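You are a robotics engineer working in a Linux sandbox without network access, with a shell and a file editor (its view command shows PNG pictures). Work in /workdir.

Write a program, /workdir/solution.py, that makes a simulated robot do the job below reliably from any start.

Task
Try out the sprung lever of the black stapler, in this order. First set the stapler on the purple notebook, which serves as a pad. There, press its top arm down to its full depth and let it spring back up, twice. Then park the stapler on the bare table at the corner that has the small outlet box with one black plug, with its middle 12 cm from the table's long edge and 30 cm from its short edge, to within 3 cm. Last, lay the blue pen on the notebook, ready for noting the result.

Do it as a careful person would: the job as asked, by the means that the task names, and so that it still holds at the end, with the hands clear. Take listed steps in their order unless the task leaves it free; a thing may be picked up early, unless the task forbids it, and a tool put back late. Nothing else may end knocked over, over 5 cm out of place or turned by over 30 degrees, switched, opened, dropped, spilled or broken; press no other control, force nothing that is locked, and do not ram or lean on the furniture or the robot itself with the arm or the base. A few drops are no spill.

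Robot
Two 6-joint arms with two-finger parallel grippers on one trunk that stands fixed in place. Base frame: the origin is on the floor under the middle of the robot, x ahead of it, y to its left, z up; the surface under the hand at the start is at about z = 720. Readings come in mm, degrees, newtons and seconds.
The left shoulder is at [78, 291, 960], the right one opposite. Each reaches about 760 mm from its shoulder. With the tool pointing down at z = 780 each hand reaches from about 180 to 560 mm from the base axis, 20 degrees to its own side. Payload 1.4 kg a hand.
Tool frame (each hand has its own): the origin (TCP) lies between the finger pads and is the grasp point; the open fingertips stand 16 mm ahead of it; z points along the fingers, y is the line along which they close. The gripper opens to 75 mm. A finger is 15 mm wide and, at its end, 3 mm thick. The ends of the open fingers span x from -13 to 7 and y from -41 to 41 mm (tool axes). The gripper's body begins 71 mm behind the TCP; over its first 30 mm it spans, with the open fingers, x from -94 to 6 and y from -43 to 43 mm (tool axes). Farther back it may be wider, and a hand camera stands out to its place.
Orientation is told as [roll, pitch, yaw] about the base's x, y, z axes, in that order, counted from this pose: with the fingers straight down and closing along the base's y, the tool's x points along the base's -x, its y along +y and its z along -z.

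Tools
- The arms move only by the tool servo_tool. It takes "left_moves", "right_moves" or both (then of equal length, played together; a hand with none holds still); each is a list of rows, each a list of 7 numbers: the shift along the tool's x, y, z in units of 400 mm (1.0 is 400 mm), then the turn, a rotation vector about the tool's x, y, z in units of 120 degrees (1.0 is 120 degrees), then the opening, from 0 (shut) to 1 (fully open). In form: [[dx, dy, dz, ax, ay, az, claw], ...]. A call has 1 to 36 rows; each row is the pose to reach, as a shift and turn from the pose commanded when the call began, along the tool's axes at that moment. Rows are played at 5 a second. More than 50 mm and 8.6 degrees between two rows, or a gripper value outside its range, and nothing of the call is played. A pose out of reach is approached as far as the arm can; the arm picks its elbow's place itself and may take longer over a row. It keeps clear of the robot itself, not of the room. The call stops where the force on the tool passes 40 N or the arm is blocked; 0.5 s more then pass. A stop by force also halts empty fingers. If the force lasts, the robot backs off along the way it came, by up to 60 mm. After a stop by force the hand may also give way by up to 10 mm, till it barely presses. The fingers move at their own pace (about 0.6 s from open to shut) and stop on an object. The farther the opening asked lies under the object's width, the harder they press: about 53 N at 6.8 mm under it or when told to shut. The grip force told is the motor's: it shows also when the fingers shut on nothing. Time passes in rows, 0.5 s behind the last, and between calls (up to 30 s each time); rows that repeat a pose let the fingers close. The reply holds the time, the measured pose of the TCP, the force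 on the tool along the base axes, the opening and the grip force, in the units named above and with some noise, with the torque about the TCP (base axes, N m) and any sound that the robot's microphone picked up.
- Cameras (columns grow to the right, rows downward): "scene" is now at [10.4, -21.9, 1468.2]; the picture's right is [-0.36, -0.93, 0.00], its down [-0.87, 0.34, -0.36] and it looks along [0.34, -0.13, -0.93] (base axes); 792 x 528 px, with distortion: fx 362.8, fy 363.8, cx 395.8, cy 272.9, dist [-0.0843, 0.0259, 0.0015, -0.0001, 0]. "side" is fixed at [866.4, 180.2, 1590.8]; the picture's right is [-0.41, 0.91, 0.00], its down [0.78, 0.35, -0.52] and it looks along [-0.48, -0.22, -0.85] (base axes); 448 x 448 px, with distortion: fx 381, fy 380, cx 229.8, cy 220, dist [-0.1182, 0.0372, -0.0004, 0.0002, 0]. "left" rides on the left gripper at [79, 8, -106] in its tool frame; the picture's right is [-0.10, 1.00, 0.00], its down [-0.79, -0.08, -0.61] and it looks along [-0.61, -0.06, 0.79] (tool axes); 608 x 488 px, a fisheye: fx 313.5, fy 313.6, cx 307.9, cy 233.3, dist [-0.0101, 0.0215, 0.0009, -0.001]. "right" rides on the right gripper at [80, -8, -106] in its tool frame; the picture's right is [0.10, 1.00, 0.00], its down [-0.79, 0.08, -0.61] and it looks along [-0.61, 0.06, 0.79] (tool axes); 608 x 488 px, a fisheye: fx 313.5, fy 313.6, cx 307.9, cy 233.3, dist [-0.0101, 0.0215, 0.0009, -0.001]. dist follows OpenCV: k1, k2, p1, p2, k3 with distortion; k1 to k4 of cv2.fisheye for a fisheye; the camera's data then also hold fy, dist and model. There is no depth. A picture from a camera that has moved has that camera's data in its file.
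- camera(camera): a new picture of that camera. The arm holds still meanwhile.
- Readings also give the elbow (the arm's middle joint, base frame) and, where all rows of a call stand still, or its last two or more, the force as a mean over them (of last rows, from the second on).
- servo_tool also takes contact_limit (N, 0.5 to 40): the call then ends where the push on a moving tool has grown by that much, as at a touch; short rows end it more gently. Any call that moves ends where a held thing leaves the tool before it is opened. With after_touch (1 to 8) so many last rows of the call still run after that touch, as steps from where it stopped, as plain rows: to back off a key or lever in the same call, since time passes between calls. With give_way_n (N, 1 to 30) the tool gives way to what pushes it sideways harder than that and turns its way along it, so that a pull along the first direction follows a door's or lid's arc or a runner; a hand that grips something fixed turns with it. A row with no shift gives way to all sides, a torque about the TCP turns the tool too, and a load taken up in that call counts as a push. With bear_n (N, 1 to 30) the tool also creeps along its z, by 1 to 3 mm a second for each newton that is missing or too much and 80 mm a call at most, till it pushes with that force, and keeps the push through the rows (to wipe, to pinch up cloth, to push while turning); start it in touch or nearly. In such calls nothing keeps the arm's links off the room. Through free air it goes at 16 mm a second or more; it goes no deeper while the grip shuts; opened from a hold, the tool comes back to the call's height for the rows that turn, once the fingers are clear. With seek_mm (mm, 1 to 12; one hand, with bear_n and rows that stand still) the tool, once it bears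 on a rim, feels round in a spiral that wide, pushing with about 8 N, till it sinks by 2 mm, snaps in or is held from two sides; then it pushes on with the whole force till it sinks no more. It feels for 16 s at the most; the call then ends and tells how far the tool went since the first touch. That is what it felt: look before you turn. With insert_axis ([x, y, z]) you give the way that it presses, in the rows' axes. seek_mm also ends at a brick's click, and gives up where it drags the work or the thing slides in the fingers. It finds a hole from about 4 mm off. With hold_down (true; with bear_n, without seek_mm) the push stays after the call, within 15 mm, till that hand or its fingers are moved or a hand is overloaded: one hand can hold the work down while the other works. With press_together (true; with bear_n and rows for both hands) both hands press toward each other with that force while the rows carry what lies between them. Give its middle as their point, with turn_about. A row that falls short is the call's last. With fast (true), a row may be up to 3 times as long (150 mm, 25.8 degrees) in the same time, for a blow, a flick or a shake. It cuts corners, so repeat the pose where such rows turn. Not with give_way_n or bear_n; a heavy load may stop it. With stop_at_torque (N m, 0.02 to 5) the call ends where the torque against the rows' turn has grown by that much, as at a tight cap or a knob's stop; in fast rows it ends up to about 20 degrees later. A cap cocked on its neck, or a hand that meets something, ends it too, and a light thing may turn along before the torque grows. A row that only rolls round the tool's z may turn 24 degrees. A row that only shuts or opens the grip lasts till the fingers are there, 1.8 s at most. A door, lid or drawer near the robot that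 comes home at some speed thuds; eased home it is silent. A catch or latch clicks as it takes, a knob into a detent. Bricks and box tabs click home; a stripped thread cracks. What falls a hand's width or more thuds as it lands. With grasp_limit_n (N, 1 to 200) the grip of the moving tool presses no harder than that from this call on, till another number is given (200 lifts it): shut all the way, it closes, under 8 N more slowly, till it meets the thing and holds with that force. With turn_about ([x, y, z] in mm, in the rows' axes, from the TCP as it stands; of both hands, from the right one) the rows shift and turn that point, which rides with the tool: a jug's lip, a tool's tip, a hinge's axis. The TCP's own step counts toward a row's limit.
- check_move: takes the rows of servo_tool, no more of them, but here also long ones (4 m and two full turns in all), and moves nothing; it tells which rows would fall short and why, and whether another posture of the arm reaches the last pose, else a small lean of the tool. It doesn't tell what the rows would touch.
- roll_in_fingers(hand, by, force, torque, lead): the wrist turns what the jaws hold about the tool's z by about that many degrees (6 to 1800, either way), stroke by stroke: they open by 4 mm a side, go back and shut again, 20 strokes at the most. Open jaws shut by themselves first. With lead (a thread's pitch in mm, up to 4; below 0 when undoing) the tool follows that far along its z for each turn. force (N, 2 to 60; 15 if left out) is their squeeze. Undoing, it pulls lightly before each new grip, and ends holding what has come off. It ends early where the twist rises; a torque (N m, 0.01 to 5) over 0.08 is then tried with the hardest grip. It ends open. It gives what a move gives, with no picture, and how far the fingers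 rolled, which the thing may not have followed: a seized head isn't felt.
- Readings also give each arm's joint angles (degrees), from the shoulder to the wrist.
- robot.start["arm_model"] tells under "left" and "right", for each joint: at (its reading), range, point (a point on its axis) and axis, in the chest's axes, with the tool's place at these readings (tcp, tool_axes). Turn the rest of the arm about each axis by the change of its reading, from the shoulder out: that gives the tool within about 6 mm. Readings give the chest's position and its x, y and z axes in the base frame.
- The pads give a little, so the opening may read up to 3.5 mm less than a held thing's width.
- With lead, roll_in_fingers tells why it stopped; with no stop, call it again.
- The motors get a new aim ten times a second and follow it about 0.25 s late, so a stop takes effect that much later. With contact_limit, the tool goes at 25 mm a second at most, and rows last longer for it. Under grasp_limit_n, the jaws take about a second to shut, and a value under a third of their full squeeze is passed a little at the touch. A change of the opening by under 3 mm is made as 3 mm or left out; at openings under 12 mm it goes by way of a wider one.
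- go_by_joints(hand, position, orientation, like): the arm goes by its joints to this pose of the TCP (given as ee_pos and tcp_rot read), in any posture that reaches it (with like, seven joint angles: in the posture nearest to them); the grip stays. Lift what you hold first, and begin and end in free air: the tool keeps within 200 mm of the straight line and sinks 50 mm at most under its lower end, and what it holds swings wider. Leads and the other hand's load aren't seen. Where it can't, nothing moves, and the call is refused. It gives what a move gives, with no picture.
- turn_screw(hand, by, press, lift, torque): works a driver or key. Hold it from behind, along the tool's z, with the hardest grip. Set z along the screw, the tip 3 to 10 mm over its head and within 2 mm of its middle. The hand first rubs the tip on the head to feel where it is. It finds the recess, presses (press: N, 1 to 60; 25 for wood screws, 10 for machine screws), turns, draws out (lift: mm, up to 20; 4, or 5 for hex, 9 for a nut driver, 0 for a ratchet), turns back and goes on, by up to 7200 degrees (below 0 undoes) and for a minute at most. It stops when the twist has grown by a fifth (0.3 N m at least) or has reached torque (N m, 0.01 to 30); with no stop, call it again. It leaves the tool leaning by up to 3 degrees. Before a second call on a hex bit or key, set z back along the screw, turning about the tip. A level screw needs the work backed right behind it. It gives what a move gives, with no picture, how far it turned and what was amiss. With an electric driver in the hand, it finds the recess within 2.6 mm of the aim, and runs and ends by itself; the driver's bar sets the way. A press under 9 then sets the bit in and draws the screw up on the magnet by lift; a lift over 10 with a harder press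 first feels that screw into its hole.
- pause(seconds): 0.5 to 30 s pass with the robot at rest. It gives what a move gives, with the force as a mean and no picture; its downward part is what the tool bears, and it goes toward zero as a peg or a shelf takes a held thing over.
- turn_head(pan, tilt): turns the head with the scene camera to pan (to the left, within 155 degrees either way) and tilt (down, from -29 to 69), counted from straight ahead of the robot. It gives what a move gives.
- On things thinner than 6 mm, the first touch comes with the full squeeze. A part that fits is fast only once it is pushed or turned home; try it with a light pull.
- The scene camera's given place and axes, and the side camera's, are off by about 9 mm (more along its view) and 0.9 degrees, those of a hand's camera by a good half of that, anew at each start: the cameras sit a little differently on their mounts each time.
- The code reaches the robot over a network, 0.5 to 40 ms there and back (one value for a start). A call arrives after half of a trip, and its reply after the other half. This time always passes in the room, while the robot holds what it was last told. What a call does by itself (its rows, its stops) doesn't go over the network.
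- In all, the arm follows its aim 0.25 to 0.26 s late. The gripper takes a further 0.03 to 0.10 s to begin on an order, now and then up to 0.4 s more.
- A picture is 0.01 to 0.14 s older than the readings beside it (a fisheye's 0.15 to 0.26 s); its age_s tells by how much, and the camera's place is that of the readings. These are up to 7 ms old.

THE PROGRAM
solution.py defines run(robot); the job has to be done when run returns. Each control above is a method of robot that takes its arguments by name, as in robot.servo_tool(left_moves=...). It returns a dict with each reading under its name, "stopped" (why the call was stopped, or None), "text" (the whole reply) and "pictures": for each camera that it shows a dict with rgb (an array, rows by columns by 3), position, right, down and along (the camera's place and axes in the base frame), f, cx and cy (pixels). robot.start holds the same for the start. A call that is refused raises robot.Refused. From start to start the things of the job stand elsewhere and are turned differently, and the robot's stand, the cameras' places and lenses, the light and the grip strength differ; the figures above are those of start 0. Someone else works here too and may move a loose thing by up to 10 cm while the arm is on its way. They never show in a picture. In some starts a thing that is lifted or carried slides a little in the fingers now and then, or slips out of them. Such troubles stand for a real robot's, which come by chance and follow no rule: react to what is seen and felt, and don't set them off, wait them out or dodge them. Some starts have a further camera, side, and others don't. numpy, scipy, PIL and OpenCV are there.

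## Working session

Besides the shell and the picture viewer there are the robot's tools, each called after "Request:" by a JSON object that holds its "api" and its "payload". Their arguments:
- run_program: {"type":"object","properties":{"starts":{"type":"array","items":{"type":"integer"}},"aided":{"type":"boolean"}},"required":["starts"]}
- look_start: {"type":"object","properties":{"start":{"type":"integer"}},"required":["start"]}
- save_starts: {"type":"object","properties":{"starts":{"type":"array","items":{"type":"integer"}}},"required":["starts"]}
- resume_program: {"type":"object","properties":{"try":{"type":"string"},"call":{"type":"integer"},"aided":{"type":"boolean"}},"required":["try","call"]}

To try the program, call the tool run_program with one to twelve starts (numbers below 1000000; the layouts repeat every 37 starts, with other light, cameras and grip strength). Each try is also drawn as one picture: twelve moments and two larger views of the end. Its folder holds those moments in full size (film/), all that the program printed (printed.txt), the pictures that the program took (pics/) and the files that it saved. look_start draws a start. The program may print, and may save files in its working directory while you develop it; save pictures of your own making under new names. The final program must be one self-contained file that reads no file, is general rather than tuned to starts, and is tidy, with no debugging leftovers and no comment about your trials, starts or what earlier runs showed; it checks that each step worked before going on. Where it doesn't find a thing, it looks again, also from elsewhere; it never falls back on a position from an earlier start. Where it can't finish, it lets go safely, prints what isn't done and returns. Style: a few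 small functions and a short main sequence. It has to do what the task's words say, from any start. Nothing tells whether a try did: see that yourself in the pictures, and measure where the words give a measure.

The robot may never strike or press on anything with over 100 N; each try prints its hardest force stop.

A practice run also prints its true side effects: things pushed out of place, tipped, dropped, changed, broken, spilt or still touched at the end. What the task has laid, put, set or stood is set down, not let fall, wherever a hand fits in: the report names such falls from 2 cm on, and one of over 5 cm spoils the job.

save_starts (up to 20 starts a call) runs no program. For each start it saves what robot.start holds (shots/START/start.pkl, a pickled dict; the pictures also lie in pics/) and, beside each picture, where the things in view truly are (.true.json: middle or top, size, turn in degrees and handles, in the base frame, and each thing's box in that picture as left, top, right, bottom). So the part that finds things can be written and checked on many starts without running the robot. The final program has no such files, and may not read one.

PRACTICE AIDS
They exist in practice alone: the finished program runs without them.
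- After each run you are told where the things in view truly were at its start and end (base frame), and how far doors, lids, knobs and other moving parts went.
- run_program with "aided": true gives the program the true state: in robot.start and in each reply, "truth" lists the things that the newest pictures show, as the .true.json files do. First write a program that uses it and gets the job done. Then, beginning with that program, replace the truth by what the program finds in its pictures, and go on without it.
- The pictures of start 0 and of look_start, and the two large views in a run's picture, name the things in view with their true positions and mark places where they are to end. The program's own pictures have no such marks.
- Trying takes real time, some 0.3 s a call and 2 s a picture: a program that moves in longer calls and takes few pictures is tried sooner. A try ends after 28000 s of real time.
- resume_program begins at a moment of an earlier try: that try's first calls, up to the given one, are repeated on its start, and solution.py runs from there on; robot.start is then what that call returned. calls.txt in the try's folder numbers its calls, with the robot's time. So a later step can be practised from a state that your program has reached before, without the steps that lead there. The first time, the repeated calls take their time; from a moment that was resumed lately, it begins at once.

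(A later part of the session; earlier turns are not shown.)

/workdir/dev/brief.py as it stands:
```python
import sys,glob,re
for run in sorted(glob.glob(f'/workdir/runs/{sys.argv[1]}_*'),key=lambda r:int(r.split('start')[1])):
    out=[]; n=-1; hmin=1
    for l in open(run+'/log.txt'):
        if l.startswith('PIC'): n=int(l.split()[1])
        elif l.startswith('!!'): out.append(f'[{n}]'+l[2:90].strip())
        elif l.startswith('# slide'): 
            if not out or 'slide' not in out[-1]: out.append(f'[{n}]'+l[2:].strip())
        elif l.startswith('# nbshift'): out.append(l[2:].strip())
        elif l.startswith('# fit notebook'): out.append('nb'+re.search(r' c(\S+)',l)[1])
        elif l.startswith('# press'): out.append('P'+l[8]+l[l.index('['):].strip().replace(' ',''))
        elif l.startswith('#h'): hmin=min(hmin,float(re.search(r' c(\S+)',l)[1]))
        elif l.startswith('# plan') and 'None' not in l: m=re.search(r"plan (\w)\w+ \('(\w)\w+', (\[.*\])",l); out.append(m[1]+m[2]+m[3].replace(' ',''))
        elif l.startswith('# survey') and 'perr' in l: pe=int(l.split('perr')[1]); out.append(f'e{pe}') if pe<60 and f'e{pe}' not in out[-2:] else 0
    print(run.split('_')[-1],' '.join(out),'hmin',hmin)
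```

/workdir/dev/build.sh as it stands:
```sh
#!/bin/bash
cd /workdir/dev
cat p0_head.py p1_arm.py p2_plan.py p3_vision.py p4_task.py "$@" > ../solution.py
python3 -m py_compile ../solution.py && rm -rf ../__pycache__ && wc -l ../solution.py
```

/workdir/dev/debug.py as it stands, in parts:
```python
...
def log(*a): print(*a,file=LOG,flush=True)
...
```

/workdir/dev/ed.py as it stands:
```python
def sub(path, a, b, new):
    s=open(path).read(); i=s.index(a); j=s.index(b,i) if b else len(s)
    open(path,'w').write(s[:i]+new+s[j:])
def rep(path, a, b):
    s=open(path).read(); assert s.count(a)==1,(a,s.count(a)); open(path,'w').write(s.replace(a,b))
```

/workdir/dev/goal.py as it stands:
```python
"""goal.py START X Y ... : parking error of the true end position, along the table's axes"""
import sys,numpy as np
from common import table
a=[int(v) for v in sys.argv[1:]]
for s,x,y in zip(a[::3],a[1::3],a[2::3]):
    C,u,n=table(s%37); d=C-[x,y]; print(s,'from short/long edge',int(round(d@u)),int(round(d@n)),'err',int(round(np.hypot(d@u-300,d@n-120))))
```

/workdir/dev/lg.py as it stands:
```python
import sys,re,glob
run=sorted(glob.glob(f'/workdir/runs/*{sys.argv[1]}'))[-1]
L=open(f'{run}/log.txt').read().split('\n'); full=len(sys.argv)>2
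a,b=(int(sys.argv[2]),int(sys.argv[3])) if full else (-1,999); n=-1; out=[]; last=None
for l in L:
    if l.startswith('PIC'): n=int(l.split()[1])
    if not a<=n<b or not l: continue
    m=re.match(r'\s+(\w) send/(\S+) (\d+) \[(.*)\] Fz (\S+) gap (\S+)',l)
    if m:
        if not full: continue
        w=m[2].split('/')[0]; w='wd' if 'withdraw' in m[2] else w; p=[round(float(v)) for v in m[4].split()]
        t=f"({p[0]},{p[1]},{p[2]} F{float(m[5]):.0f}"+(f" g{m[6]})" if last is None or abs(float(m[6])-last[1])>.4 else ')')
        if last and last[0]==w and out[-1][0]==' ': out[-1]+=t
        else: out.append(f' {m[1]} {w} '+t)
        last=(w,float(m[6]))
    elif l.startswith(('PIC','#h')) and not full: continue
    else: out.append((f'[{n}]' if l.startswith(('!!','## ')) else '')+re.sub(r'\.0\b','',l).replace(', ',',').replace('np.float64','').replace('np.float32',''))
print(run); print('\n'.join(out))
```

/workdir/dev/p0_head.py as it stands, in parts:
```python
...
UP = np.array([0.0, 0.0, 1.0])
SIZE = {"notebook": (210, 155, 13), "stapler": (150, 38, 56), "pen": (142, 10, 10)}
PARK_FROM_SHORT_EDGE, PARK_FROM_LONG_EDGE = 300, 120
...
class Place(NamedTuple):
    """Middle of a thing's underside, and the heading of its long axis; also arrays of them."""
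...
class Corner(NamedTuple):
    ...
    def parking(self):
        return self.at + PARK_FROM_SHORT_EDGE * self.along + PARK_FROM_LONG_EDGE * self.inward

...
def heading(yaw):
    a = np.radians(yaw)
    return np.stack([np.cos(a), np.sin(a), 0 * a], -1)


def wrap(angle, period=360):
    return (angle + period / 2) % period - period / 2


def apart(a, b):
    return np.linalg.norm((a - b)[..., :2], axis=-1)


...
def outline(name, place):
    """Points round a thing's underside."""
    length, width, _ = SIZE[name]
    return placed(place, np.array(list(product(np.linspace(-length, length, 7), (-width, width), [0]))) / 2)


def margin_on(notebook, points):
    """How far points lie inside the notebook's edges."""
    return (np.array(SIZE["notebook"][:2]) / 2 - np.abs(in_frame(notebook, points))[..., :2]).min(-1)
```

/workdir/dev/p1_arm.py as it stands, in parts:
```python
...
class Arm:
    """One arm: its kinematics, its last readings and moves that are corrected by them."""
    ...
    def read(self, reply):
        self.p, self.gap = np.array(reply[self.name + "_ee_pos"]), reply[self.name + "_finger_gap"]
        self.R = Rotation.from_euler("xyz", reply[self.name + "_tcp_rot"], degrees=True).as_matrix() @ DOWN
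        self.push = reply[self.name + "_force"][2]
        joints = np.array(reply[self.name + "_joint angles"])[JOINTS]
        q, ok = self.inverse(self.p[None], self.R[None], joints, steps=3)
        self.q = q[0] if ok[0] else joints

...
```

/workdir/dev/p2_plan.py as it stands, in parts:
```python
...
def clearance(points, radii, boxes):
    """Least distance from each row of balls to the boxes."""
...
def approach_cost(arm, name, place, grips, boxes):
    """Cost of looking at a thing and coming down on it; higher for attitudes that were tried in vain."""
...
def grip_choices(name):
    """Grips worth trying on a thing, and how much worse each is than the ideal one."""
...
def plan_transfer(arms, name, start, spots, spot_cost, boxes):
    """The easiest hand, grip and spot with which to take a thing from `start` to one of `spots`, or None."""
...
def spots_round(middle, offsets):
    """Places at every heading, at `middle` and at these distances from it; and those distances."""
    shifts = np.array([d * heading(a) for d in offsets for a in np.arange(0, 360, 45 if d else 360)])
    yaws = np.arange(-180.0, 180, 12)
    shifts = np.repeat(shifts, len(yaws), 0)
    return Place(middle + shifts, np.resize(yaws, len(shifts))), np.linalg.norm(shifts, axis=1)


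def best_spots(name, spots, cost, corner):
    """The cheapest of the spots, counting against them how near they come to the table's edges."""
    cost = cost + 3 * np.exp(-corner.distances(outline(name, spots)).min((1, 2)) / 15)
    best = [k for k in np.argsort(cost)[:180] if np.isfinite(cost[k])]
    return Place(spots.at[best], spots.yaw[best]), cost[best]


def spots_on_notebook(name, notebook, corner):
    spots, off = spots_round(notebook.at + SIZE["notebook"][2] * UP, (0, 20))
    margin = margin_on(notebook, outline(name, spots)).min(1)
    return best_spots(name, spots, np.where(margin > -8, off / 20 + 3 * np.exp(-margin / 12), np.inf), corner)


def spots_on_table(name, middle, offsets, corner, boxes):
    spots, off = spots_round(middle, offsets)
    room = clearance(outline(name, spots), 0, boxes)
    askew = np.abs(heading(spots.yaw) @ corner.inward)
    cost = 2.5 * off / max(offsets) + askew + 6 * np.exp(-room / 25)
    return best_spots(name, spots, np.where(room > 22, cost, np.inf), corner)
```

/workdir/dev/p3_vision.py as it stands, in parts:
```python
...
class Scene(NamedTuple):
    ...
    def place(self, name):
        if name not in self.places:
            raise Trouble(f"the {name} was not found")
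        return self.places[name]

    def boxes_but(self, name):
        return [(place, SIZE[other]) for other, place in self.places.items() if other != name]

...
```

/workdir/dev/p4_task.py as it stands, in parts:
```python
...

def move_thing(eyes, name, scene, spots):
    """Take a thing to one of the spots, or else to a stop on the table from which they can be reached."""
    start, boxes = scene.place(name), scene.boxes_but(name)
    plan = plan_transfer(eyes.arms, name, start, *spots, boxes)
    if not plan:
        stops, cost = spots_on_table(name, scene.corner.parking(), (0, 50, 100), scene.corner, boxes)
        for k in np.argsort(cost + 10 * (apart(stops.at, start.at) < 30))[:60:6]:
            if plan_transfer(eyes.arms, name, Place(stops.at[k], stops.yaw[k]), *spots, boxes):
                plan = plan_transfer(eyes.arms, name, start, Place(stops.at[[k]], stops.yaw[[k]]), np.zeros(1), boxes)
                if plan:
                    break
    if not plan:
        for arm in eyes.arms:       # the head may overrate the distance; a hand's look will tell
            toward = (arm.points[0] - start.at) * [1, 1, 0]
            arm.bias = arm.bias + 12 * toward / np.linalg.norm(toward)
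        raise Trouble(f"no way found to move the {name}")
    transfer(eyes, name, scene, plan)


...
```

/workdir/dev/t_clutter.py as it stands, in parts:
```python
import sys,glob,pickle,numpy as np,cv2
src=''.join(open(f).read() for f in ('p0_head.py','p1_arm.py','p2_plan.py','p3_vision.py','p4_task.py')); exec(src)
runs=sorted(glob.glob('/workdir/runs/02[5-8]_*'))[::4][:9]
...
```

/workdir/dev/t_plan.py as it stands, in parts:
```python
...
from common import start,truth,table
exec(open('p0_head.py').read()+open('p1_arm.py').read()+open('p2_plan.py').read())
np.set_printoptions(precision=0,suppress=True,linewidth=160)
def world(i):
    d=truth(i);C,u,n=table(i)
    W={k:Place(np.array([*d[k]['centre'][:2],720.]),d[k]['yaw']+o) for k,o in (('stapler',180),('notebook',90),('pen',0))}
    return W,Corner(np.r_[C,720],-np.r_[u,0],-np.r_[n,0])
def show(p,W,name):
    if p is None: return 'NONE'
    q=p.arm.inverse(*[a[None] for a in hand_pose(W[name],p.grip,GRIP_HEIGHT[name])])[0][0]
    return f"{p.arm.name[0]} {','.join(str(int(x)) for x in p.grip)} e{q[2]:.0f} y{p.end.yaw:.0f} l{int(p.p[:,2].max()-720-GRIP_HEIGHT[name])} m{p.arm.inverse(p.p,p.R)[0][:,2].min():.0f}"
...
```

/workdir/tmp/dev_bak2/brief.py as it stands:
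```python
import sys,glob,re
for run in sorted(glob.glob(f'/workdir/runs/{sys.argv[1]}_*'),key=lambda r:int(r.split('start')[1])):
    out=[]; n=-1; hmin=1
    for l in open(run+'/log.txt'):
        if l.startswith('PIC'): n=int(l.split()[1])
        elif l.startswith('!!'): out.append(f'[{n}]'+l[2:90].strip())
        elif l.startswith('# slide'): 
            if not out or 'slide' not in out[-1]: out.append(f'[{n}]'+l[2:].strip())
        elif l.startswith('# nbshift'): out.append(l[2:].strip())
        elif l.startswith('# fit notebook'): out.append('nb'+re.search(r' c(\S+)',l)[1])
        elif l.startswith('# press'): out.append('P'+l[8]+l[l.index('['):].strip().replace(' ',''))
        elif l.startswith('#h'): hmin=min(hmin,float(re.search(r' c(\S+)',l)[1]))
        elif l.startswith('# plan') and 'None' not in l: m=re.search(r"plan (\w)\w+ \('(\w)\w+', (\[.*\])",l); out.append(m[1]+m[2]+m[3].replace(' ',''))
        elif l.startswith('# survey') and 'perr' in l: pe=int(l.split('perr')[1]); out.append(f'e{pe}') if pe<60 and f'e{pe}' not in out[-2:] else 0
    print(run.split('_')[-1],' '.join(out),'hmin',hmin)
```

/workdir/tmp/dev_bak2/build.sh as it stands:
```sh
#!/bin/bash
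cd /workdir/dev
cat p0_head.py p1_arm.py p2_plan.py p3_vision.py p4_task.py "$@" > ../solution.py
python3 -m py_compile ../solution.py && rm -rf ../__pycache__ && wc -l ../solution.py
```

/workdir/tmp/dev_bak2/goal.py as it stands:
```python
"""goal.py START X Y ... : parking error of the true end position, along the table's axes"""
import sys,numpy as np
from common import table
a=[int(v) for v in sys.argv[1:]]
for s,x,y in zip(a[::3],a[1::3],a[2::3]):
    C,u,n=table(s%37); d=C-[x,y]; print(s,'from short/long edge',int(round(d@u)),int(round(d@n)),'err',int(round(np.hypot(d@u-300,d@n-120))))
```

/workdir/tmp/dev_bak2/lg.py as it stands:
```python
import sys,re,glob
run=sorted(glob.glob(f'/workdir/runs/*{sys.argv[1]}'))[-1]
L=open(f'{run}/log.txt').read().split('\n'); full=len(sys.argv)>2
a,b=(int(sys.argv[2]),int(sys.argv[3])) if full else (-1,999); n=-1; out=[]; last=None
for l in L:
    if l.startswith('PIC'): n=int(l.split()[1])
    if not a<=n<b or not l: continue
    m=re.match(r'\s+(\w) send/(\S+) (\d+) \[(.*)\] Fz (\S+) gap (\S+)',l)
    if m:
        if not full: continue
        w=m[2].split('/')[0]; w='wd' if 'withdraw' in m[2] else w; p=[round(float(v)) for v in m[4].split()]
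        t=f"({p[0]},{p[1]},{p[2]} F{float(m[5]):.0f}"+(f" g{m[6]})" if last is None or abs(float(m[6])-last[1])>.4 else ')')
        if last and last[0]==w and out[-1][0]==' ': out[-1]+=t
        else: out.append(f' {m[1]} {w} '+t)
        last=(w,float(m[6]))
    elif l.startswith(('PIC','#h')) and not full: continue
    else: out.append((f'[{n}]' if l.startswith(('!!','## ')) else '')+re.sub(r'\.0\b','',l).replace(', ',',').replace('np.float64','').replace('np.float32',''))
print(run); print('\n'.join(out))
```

```bash
cd /workdir/dev && python3 goal.py 119 482 -3 120 551 73 121 512 33 124 514 -40 125 516 35 126 545 74 127 481 3 128 485 7 129 472 78 130 513 -34 131 539 76; python3 brief.py 030 | cut -c1-330; python3 lg.py 030_start122 | grep -v "^# fit" | cut -c1-200 | sed -n 1,50p
```

```text
119 from short/long edge 301 124 err 4
120 from short/long edge 298 118 err 3
121 from short/long edge 305 119 err 5
124 from short/long edge 305 121 err 5
125 from short/long edge 301 120 err 1
126 from short/long edge 302 113 err 7
127 from short/long edge 298 118 err 3
128 from short/long edge 292 119 err 8
129 from short/long edge 302 109 err 11
130 from short/long edge 301 117 err 4
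131 from short/long edge 305 107 err 14
start119 e21 sr[180,25,0,8,0] [6]next_look the stapler has moved sl[180,25,0,8,0] nb0.51 Pr[0,18,0,0,0] sl[0,25,0,8,0] [37]slide [  5.4  -8.  -22. ] e4 pl[-24,36,-7,0,4] nb0.54 e3 hmin 0.55
start120 sr[180,36,0,8,0] nb0.47 Pr[0,18,0,0,0] sl[180,31,0,8,0] e5 pl[0,25,0,0,3] nb0.54 e5 hmin 0.51
start121 sr[0,25,0,8,0] nb0.37 Pr[0,10,0,0,0] sl[180,36,0,8,0] e4 pl[180,31,0,0,4] nb0.49 nbshift [ 6.9 25.2  0. ] e4 hmin 0.46
start122 sr[0,18,0,8,0] nb0.40 Pr[0,10,0,36,0] sr[180,36,0,8,0] sr[180,36,0,8,0] sr[180,41,0,8,0] sl[180,36,0,8,0] sl[180,36,0,8,0] sr[180,36,0,8,0] sr[180,36,0,8,0] sr[0,36,0,-5,0] sr[0,36,0,-18,0] sr[180,41,0,8,0] [26]move_thing no way found to move the stapler sr[180,31,0,8,0] sr[180,31,0,8,0] sr[180,36,0,8,0] sl[180,36,0,8,0
start124 sr[180,31,0,8,0] [18]slide [ 3.3 -2.4 -7.5] nb0.47 [22]slide [  2.6  -5.7 -10.6] Pr[180,10,0,0,0] sl[180,41,0,8,0] e5 pl[12,41,0,-18,5] nb0.59 e6 hmin 0.44
start125 e57 sr[0,25,0,8,0] [6]next_look the stapler has moved sr[0,31,0,-5,0] nb0.41 Pr[0,18,0,0,0] sl[180,31,0,8,0] e3 pl[180,31,0,0,4] nb0.58 e3 hmin 0.53
start126 sr[180,25,0,-5,0] nb0.32 Pr[0,10,0,18,0] sl[180,31,0,-5,0] e5 pl[-36,41,0,18,5] nb0.44 e5 hmin 0.54
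start127 sr[0,25,0,-5,0] [6]next_look the stapler has moved sl[0,25,0,-5,0] nb0.47 Pr[0,18,0,0,0] sl[180,25,0,-5,0] e4 pl[156,36,0,0,4] nb0.52 e3 hmin 0.59
start128 e8 sr[180,18,0,-5,0] [9]slide [  1.3   0.3 -24.4] [10]move_thing the stapler slid in the fingers and was set down to be gripped anew e4 sr[0,25,0,8,0] [13]next_look the stapler has moved e53 sr[180,25,0,-5,0] nb0.43 Pr[0,18,0,0,0] sr[0,18,0,-5,0] e9 pl[0,31,0,0,4] nb0.63 e10 hmin 0.56
start129 sr[0,25,0,-5,0] nb0.42 Pr[0,18,0,0,0] sl[180,25,0,8,0] [33]slide [-0.9 -0.2 -5. ] e10 pl[204,36,7,0,4] nb0.59 e10 hmin 0.55
start130 sr[180,25,0,-5,0] nb0.38 [22]slide [ 0.   7.6 -5.3] Pr[0,10,0,0,0] sl[180,41,0,8,0] e1 pl[24,41,7,0,5] nb0.52 e1 hmin 0.35
start131 sr[180,45,0,8,0] nb0.42 Pr[0,18,0,0,0] sl[180,31,0,8,0] e9 pl[-12,36,0,0,4] nb0.49 e9 hmin 0.49
/workdir/runs/030_start122
# mount [ 0.   0.7 -0.4 -1.9  2.5 13.1]
# survey notebook(316,-248,720 y172)[0.94] stapler(510,-57,720 y43)[0.78,0.32] pen(755,148,720 y177)[0.49,0.25] park [550.1  -0.8] bias [0. 0.] [0. 0.] perr 69
[4]## STEP set_stapler_on_notebook presses 0
# plan stapler ('right',[0,18,0,8,0],'(316,-248,733 y12)',43)
# survey notebook(316,-248,720 y172)[0.83] stapler(313,-246,733 y6)[0.85,0.32] pen(755,148,720 y177)[0.5,0.25] park [550.1  -0.8] bias [0. 0.] [0. 0.] perr 341
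[21]## STEP press_stapler_twice presses 0
# press right [0,10,0,36,0]
# survey notebook(316,-247,720 y172)[0.83] stapler(313,-246,733 y6)[0.86,0.32] pen(755,148,720 y177)[0.51,0.25] park [550.1  -0.8] bias [0. 0.] [0. 0.] perr 341
[26]## STEP park_stapler presses 2
# plan stapler None
# plan stapler ('right',[180,36,0,8,0],'(550,-1,720 y-132)',32)
# plan stapler None
# plan stapler ('right',[180,36,0,8,0],'(550,-1,720 y-144)',32)
# plan stapler None
# plan stapler ('right',[180,41,0,8,0],'(550,-1,720 y-132)',32)
# plan stapler None
# plan stapler ('left',[180,36,0,8,0],'(550,-1,720 y168)',32)
# plan stapler None
# plan stapler ('left',[180,36,0,8,0],'(550,-1,720 y120)',32)
# plan stapler None
# plan stapler ('right',[180,36,0,8,0],'(550,-1,720 y-132)',32)
# plan stapler None
# plan stapler ('right',[180,36,0,8,0],'(550,-1,720 y-144)',32)
# plan stapler None
# plan stapler ('right',[0,36,0,-5,0],'(550,-1,720 y48)',32)
# plan stapler None
# plan stapler ('right',[0,36,0,-18,0],'(550,-1,720 y48)',32)
# plan stapler None
# plan stapler ('right',[180,41,0,8,0],'(550,-1,720 y-144)',32)
# plan stapler None
[26]!! move_thing no way found to move the stapler
# survey notebook(316,-248,720 y172)[0.83] stapler(313,-246,733 y6)[0.85,0.32] pen(755,148,720 y177)[0.51,0.25] park [550.1  -0.8] bias [-5.  10.9] [-11.7  -2.5] perr 341
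[27]## STEP park_stapler presses 2
# plan stapler None
# plan stapler ('right',[180,31,0,8,0],'(550,-1,720 y-132)',32)
# plan stapler None
# plan stapler ('right',[180,31,0,8,0],'(550,-1,720 y-144)',32)
# plan stapler None
# plan stapler ('right',[180,36,0,8,0],'(550,-1,720 y-132)',32)
# plan stapler None
# plan stapler ('left',[180,36,0,8,0],'(550,-1,720 y168)',32)
# plan stapler None
# plan stapler ('left',[180,36,0,8,0],'(550,-1,720 y120)',32)
# plan stapler None
# plan stapler ('right',[180,36,0,8,0],'(550,-1,720 y-132)',32)
# plan stapler None
# plan stapler ('right',[180,36,0,8,0],'(550,-1,720 y-144)',32)
# plan stapler None
# plan stapler ('right',[0,31,0,-5,0],'(550,-1,720 y48)',32)
```

```bash
cd /workdir/dev && rm -rf ../tmp/dev_bak3 && mkdir ../tmp/dev_bak3 && cp p?_*.py ../tmp/dev_bak3/ && python3 - <<'EOF'
from ed import *
sub('p2_plan.py','def best_spots','def spots_on_notebook','''def usable_spots(name, spots, cost, corner):
    """The spots of finite cost, counting against them how near they come to the table's edges."""
    cost = cost + 3 * np.exp(-corner.distances(outline(name, spots)).min((1, 2)) / 15)
    usable = np.isfinite(cost)
    return Place(spots.at[usable], spots.yaw[usable]), cost[usable]


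''')
sub('p2_plan.py','def spots_on_notebook',None,'''def spots_on_notebook(name, notebook, corner):
    spots, off = spots_round(notebook.at + SIZE["notebook"][2] * UP, (0, 20))
    margin = margin_on(notebook, outline(name, spots)).min(1)
    return usable_spots(name, spots, np.where(margin > -8, off / 20 + 3 * np.exp(-margin / 12), np.inf), corner)


def spots_on_table(name, middle, offsets, corner, boxes):
    """Spots clear of the other things, on the strip along the long edge that the parking spot lies in."""
    spots, off = spots_round(middle, offsets)
    points = outline(name, spots)
    room, distances = clearance(points, 0, boxes), corner.distances(points)
    on_strip = (distances.min((1, 2)) > 15) & (distances[..., 1].max(1) < 2 * PARK_FROM_LONG_EDGE - 15)
    cost = 2.5 * off / max(offsets) + np.abs(heading(spots.yaw) @ corner.inward) + 6 * np.exp(-room / 25)
    return usable_spots(name, spots, np.where(on_strip & (room > 22), cost, np.inf), corner)


def plan_by_stop(arms, name, start, spots, corner, boxes):
    """The easiest plan to a stop on the table from which one of the spots can be reached, or None."""
    stops, cost = spots_on_table(name, corner.parking(), (0, 45, 90, 135, 180), corner, boxes)
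    for _ in range(10):
        plan = plan_transfer(arms, name, start, stops, cost, boxes)
        if not plan or plan_transfer(arms, name, plan.end, *spots, boxes):
            return plan
        cost += 12 * np.exp(-apart(stops.at, plan.end.at) / 60 - np.abs(wrap(stops.yaw - plan.end.yaw)) / 40)
    return None


''')
sub('p4_task.py','def move_thing','        for arm in eyes.arms:       #','''def move_thing(eyes, name, scene, spots):
    """Take a thing to one of the spots, or else to a stop on the way."""
    start, boxes = scene.place(name), scene.boxes_but(name)
    plan = (plan_transfer(eyes.arms, name, start, *spots, boxes)
            or plan_by_stop(eyes.arms, name, start, spots, scene.corner, boxes))
    if not plan:
''')
EOF
tail -c 300 p2_plan.py | cat -A | tail -4; head -3 p3_vision.py
cat > t_chain.py <<'EOF'
from t_plan import *
from multiprocessing import Pool
def chain(arms,name,W,goal,co):
    bx=[(W[k],SIZE[k]) for k in W if k!=name]; sp=goal(bx); t=time.time()
    a=plan_transfer(arms,name,W[name],*sp,bx)
    if a: W[name]=a.end; return 'ok'
    where=f'{name}@{co.distances(W[name].at)}y{W[name].yaw:.0f}'
    if not len(sp[1]): return 'NOSPOT'
    a=plan_by_stop(arms,name,W[name],sp,co,bx)
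    if not a:
        g,c=grip_choices(name); can=[np.isfinite(approach_cost(arm,name,W[name],g,bx)).sum() for arm in arms]
        return f'FAIL {where} {W[name].at[:2]} grips{[int(c) for c in can]}'
    b=plan_transfer(arms,name,a.end,*sp,bx); s=f'stop {where} [{show(a,W,name)}] {co.distances(a.end.at)}'; W[name]=a.end
    s+=f' [{show(b,W,name)}] {time.time()-t:.0f}s'; W[name]=b.end; return s
def jog(W,name,co,rng,far=100):
    bx=[(W[k],SIZE[k]) for k in W if k!=name]
    for _ in range(500):
        q=Place(W[name].at+rng.uniform(.5,1)*far*heading(rng.uniform(0,360)),W[name].yaw+rng.uniform(-30,30))
        d=co.distances(outline(name,q))
        if d.min()>(-25 if name=='notebook' else 5) and d[:,1].max()<265 and clearance(outline(name,q),0,bx)>10 and all(clearance(outline(k,W[k]),0,[(q,SIZE[name])])>10 for k in W if k!=name): W[name]=q; return
def one(a):
    i,seed=a; rng=np.random.default_rng(seed*100+i)
    rb=types.SimpleNamespace(start=start(i)); arms=[Arm(rb,'left'),Arm(rb,'right')]
    W,co=world(i); out=[]
    if seed: jog(W,'stapler',co,rng)
    if seed>1: jog(W,'notebook',co,rng)
    out.append(chain(arms,'stapler',W,lambda bx:spots_on_notebook('stapler',W['notebook'],co),co))
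    if seed: W['stapler']=Place(W['stapler'].at+[*rng.normal(0,8,2),0],W['stapler'].yaw+rng.normal(0,8))
    out.append(chain(arms,'stapler',W,lambda bx:spots_on_table('stapler',co.parking(),(0,7),co,bx),co))
    if seed: jog(W,'pen',co,rng)
    out.append(chain(arms,'pen',W,lambda bx:spots_on_notebook('pen',W['notebook'],co),co))
    return f'{i} {seed} nb{W["notebook"].at[:2]} '+' | '.join(out)
if __name__=='__main__':
  with Pool(4) as p:
    for r in p.imap(one,[(i,int(s)) for s in sys.argv[1:] for i in range(27)]):
        if not r.endswith('ok | ok | ok'): print(r,flush=True)
EOF
nproc; OMP_NUM_THREADS=1 timeout 570 python3 t_chain.py 0 1 2
```

```text
        cost += 12 * np.exp(-apart(stops.at, plan.end.at) / 60 - np.abs(wrap(stops.yaw - plan.end.yaw)) / 40)$
    return None$
$
$
# ---------------------------------------------------------------- seeing

CELL = 3.0
2
11 0 nb[ 317. -250.] ok | stop stapler@[643. 131.]y12 [r 10,3,0,8,0 e127 y0 l43 m65] [435. 120.] [r 0,31,0,-5,0 e110 y36 l32 m64] 8s | ok
0 1 nb[ 322. -165.] ok | ok | FAIL pen@[106. 204.]y186 [784. 113.] grips[0, 0]
20 2 nb[ 409. -151.] FAIL stapler@[196. 168.]y69 [659. 110.] grips[0, 0] | FAIL stapler@[195. 156.]y69 [652. 119.] grips[0, 0] | ok
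```

```bash
cd /workdir/dev && cat > t_moves.py <<'EOF'
import glob,re,numpy as np
for run in sorted(glob.glob('/workdir/runs/0[123]*')):
    try: L=open(run+'/log.txt').read().split('\n')
    except: continue
    prev=None; grip=False
    for l in L:
        if 'fingers' in l: grip=True
        if l.startswith('# survey'):
            cur={n:np.array([int(x),int(y),int(a)]) for n,x,y,a in re.findall(r'(\w+)\((-?\d+),(-?\d+),\d+ y(-?\d+)\)',l)}
            if prev and not grip:
                for n in cur:
                    if n in prev and np.hypot(*(cur[n]-prev[n])[:2])>25: 
                        d=(cur[n]-prev[n]); print(run[14:],n,prev[n],d[:2],int(np.hypot(*d[:2])),'turn',(d[2]+90)%180-90,'dr',int(np.hypot(*cur[n][:2])-np.hypot(*prev[n][:2])))
            prev=cur; grip=False
EOF
python3 t_moves.py
```

```text
016_start23 notebook [ 291 -180  123] [ -5 -30] 30 turn 1 dr 12
016_start23 stapler [ 297 -175   96] [ -6 -31] 31 turn 0 dr 11
016_start23 pen [ 703  204 -103] [-70  26] 74 turn -2 dr -58
017_start2 pen [590  50 134] [52 82] 97 turn -4 dr 63
017_start4 stapler [ 582 -132   43] [14 74] 75 turn -6 dr 2
017_start7 stapler [ 587 -231   64] [-16 160] 160 turn -19 dr -55
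018_start12 stapler [ 423  -35 -138] [  2 -59] 59 turn 7 dr 10
018_start5 notebook [ 258 -272   41] [  9 -36] 37 turn -3 dr 32
018_start5 stapler [ 250 -267   73] [ 11 -44] 45 turn -1 dr 40
019_start19 stapler [ 436    9 -138] [ 81 -33] 87 turn 34 dr 81
021_start22 pen [681 228 -56] [ -9 -59] 59 turn 0 dr -25
022_start46 stapler [ 486   96 -137] [ 33 -76] 82 turn 23 dr 23
024_start60 stapler [561 -29  43] [-10  69] 69 turn -20 dr -9
025_start38 stapler [475  23  44] [-30 -55] 62 turn 1 dr -29
025_start39 stapler [ 519 -135   44] [54 18] 56 turn 4 dr 48
025_start56 stapler [431   2  43] [ -6 -84] 84 turn 13 dr 1
026_start86 pen [566  69 -47] [-23 -80] 83 turn -10 dr -27
026_start98 pen [649 199  22] [-36  44] 56 turn -1 dr -19
028_start101 pen [631 233 177] [-21 -75] 77 turn 5 dr -42
028_start114 pen [ 618  233 -131] [-38 -83] 91 turn 0 dr -61
029_start112 stapler [475 -46 123] [-64 -42] 76 turn -27 dr -56
029_start117 stapler [355 297  87] [-48  -9] 48 turn -20 dr -41
030_start119 stapler [ 502    1 -138] [-12  87] 87 turn -32 dr -4
030_start119 pen [638 134  39] [-33 -25] 41 turn -4 dr -37
030_start125 stapler [501 -22  43] [68 -3] 68 turn 14 dr 68
030_start127 stapler [444  59  43] [-58 -26] 63 turn -3 dr -60
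030_start128 stapler [476  -5  41] [ 50 -21] 54 turn 19 dr 50
```

```bash
cd /workdir/dev && sed -i 's/Pool(4)/Pool(2)/' t_chain.py && OMP_NUM_THREADS=1 timeout 3000 python3 t_chain.py 3 4 5 6 7 8 9 10 > ../tmp/chain1.txt; cat ../tmp/chain1.txt
```

```text
5 3 nb[ 164. -288.] FAIL stapler@[403. 206.]y42 [ 468. -133.] grips[13, 540] | ok | stop pen@[153.  65.]y-89 [l 12,31,0,-18,4 e74 y-72 l86 m62] [165. 120.] [l 0,45,0,-52,5 e82 y-132 l86 m55] 21s
25 3 nb[ 412. -141.] ok | ok | FAIL pen@[ 89. 169.]y-129 [771. 150.] grips[0, 0]
2 4 nb[ 208. -344.] ok | FAIL stapler@[718. 126.]y82 [ 226. -335.] grips[0, 0] | ok
5 4 nb[ 186. -336.] ok | FAIL stapler@[738. 159.]y-110 [ 198. -337.] grips[0, 0] | FAIL pen@[155.  79.]y-56 [554. 132.] grips[1412, 55]
19 4 nb[ 200. -354.] ok | FAIL stapler@[752. 138.]y-106 [ 209. -368.] grips[0, 0] | stop pen@[204.  46.]y-116 [r 168,36,0,18,4 e65 y-132 l32 m64] [300. 120.] [l 156,45,-7,36,5 e66 y72 l110 m46] 9s
0 6 nb[ 416. -145.] ok | ok | FAIL pen@[111. 202.]y204 [779. 111.] grips[0, 0]
2 8 nb[ 324. -245.] ok | ok | FAIL pen@[257. 146.]y118 [565. -23.] grips[2, 3]
15 8 nb[ 367. -194.] ok | ok | FAIL pen@[ 89. 205.]y40 [761. 159.] grips[0, 0]
23 9 nb[ 324. -155.] ok | ok | FAIL pen@[ 74. 208.]y-107 [738. 133.] grips[0, 0]
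9 10 nb[ 404. -140.] ok | ok | FAIL pen@[300.  70.]y46 [516. 106.] grips[189, 45]
```

```bash
cd /workdir/dev && ./build.sh debug.py
```

```text
1195 ../solution.py
```

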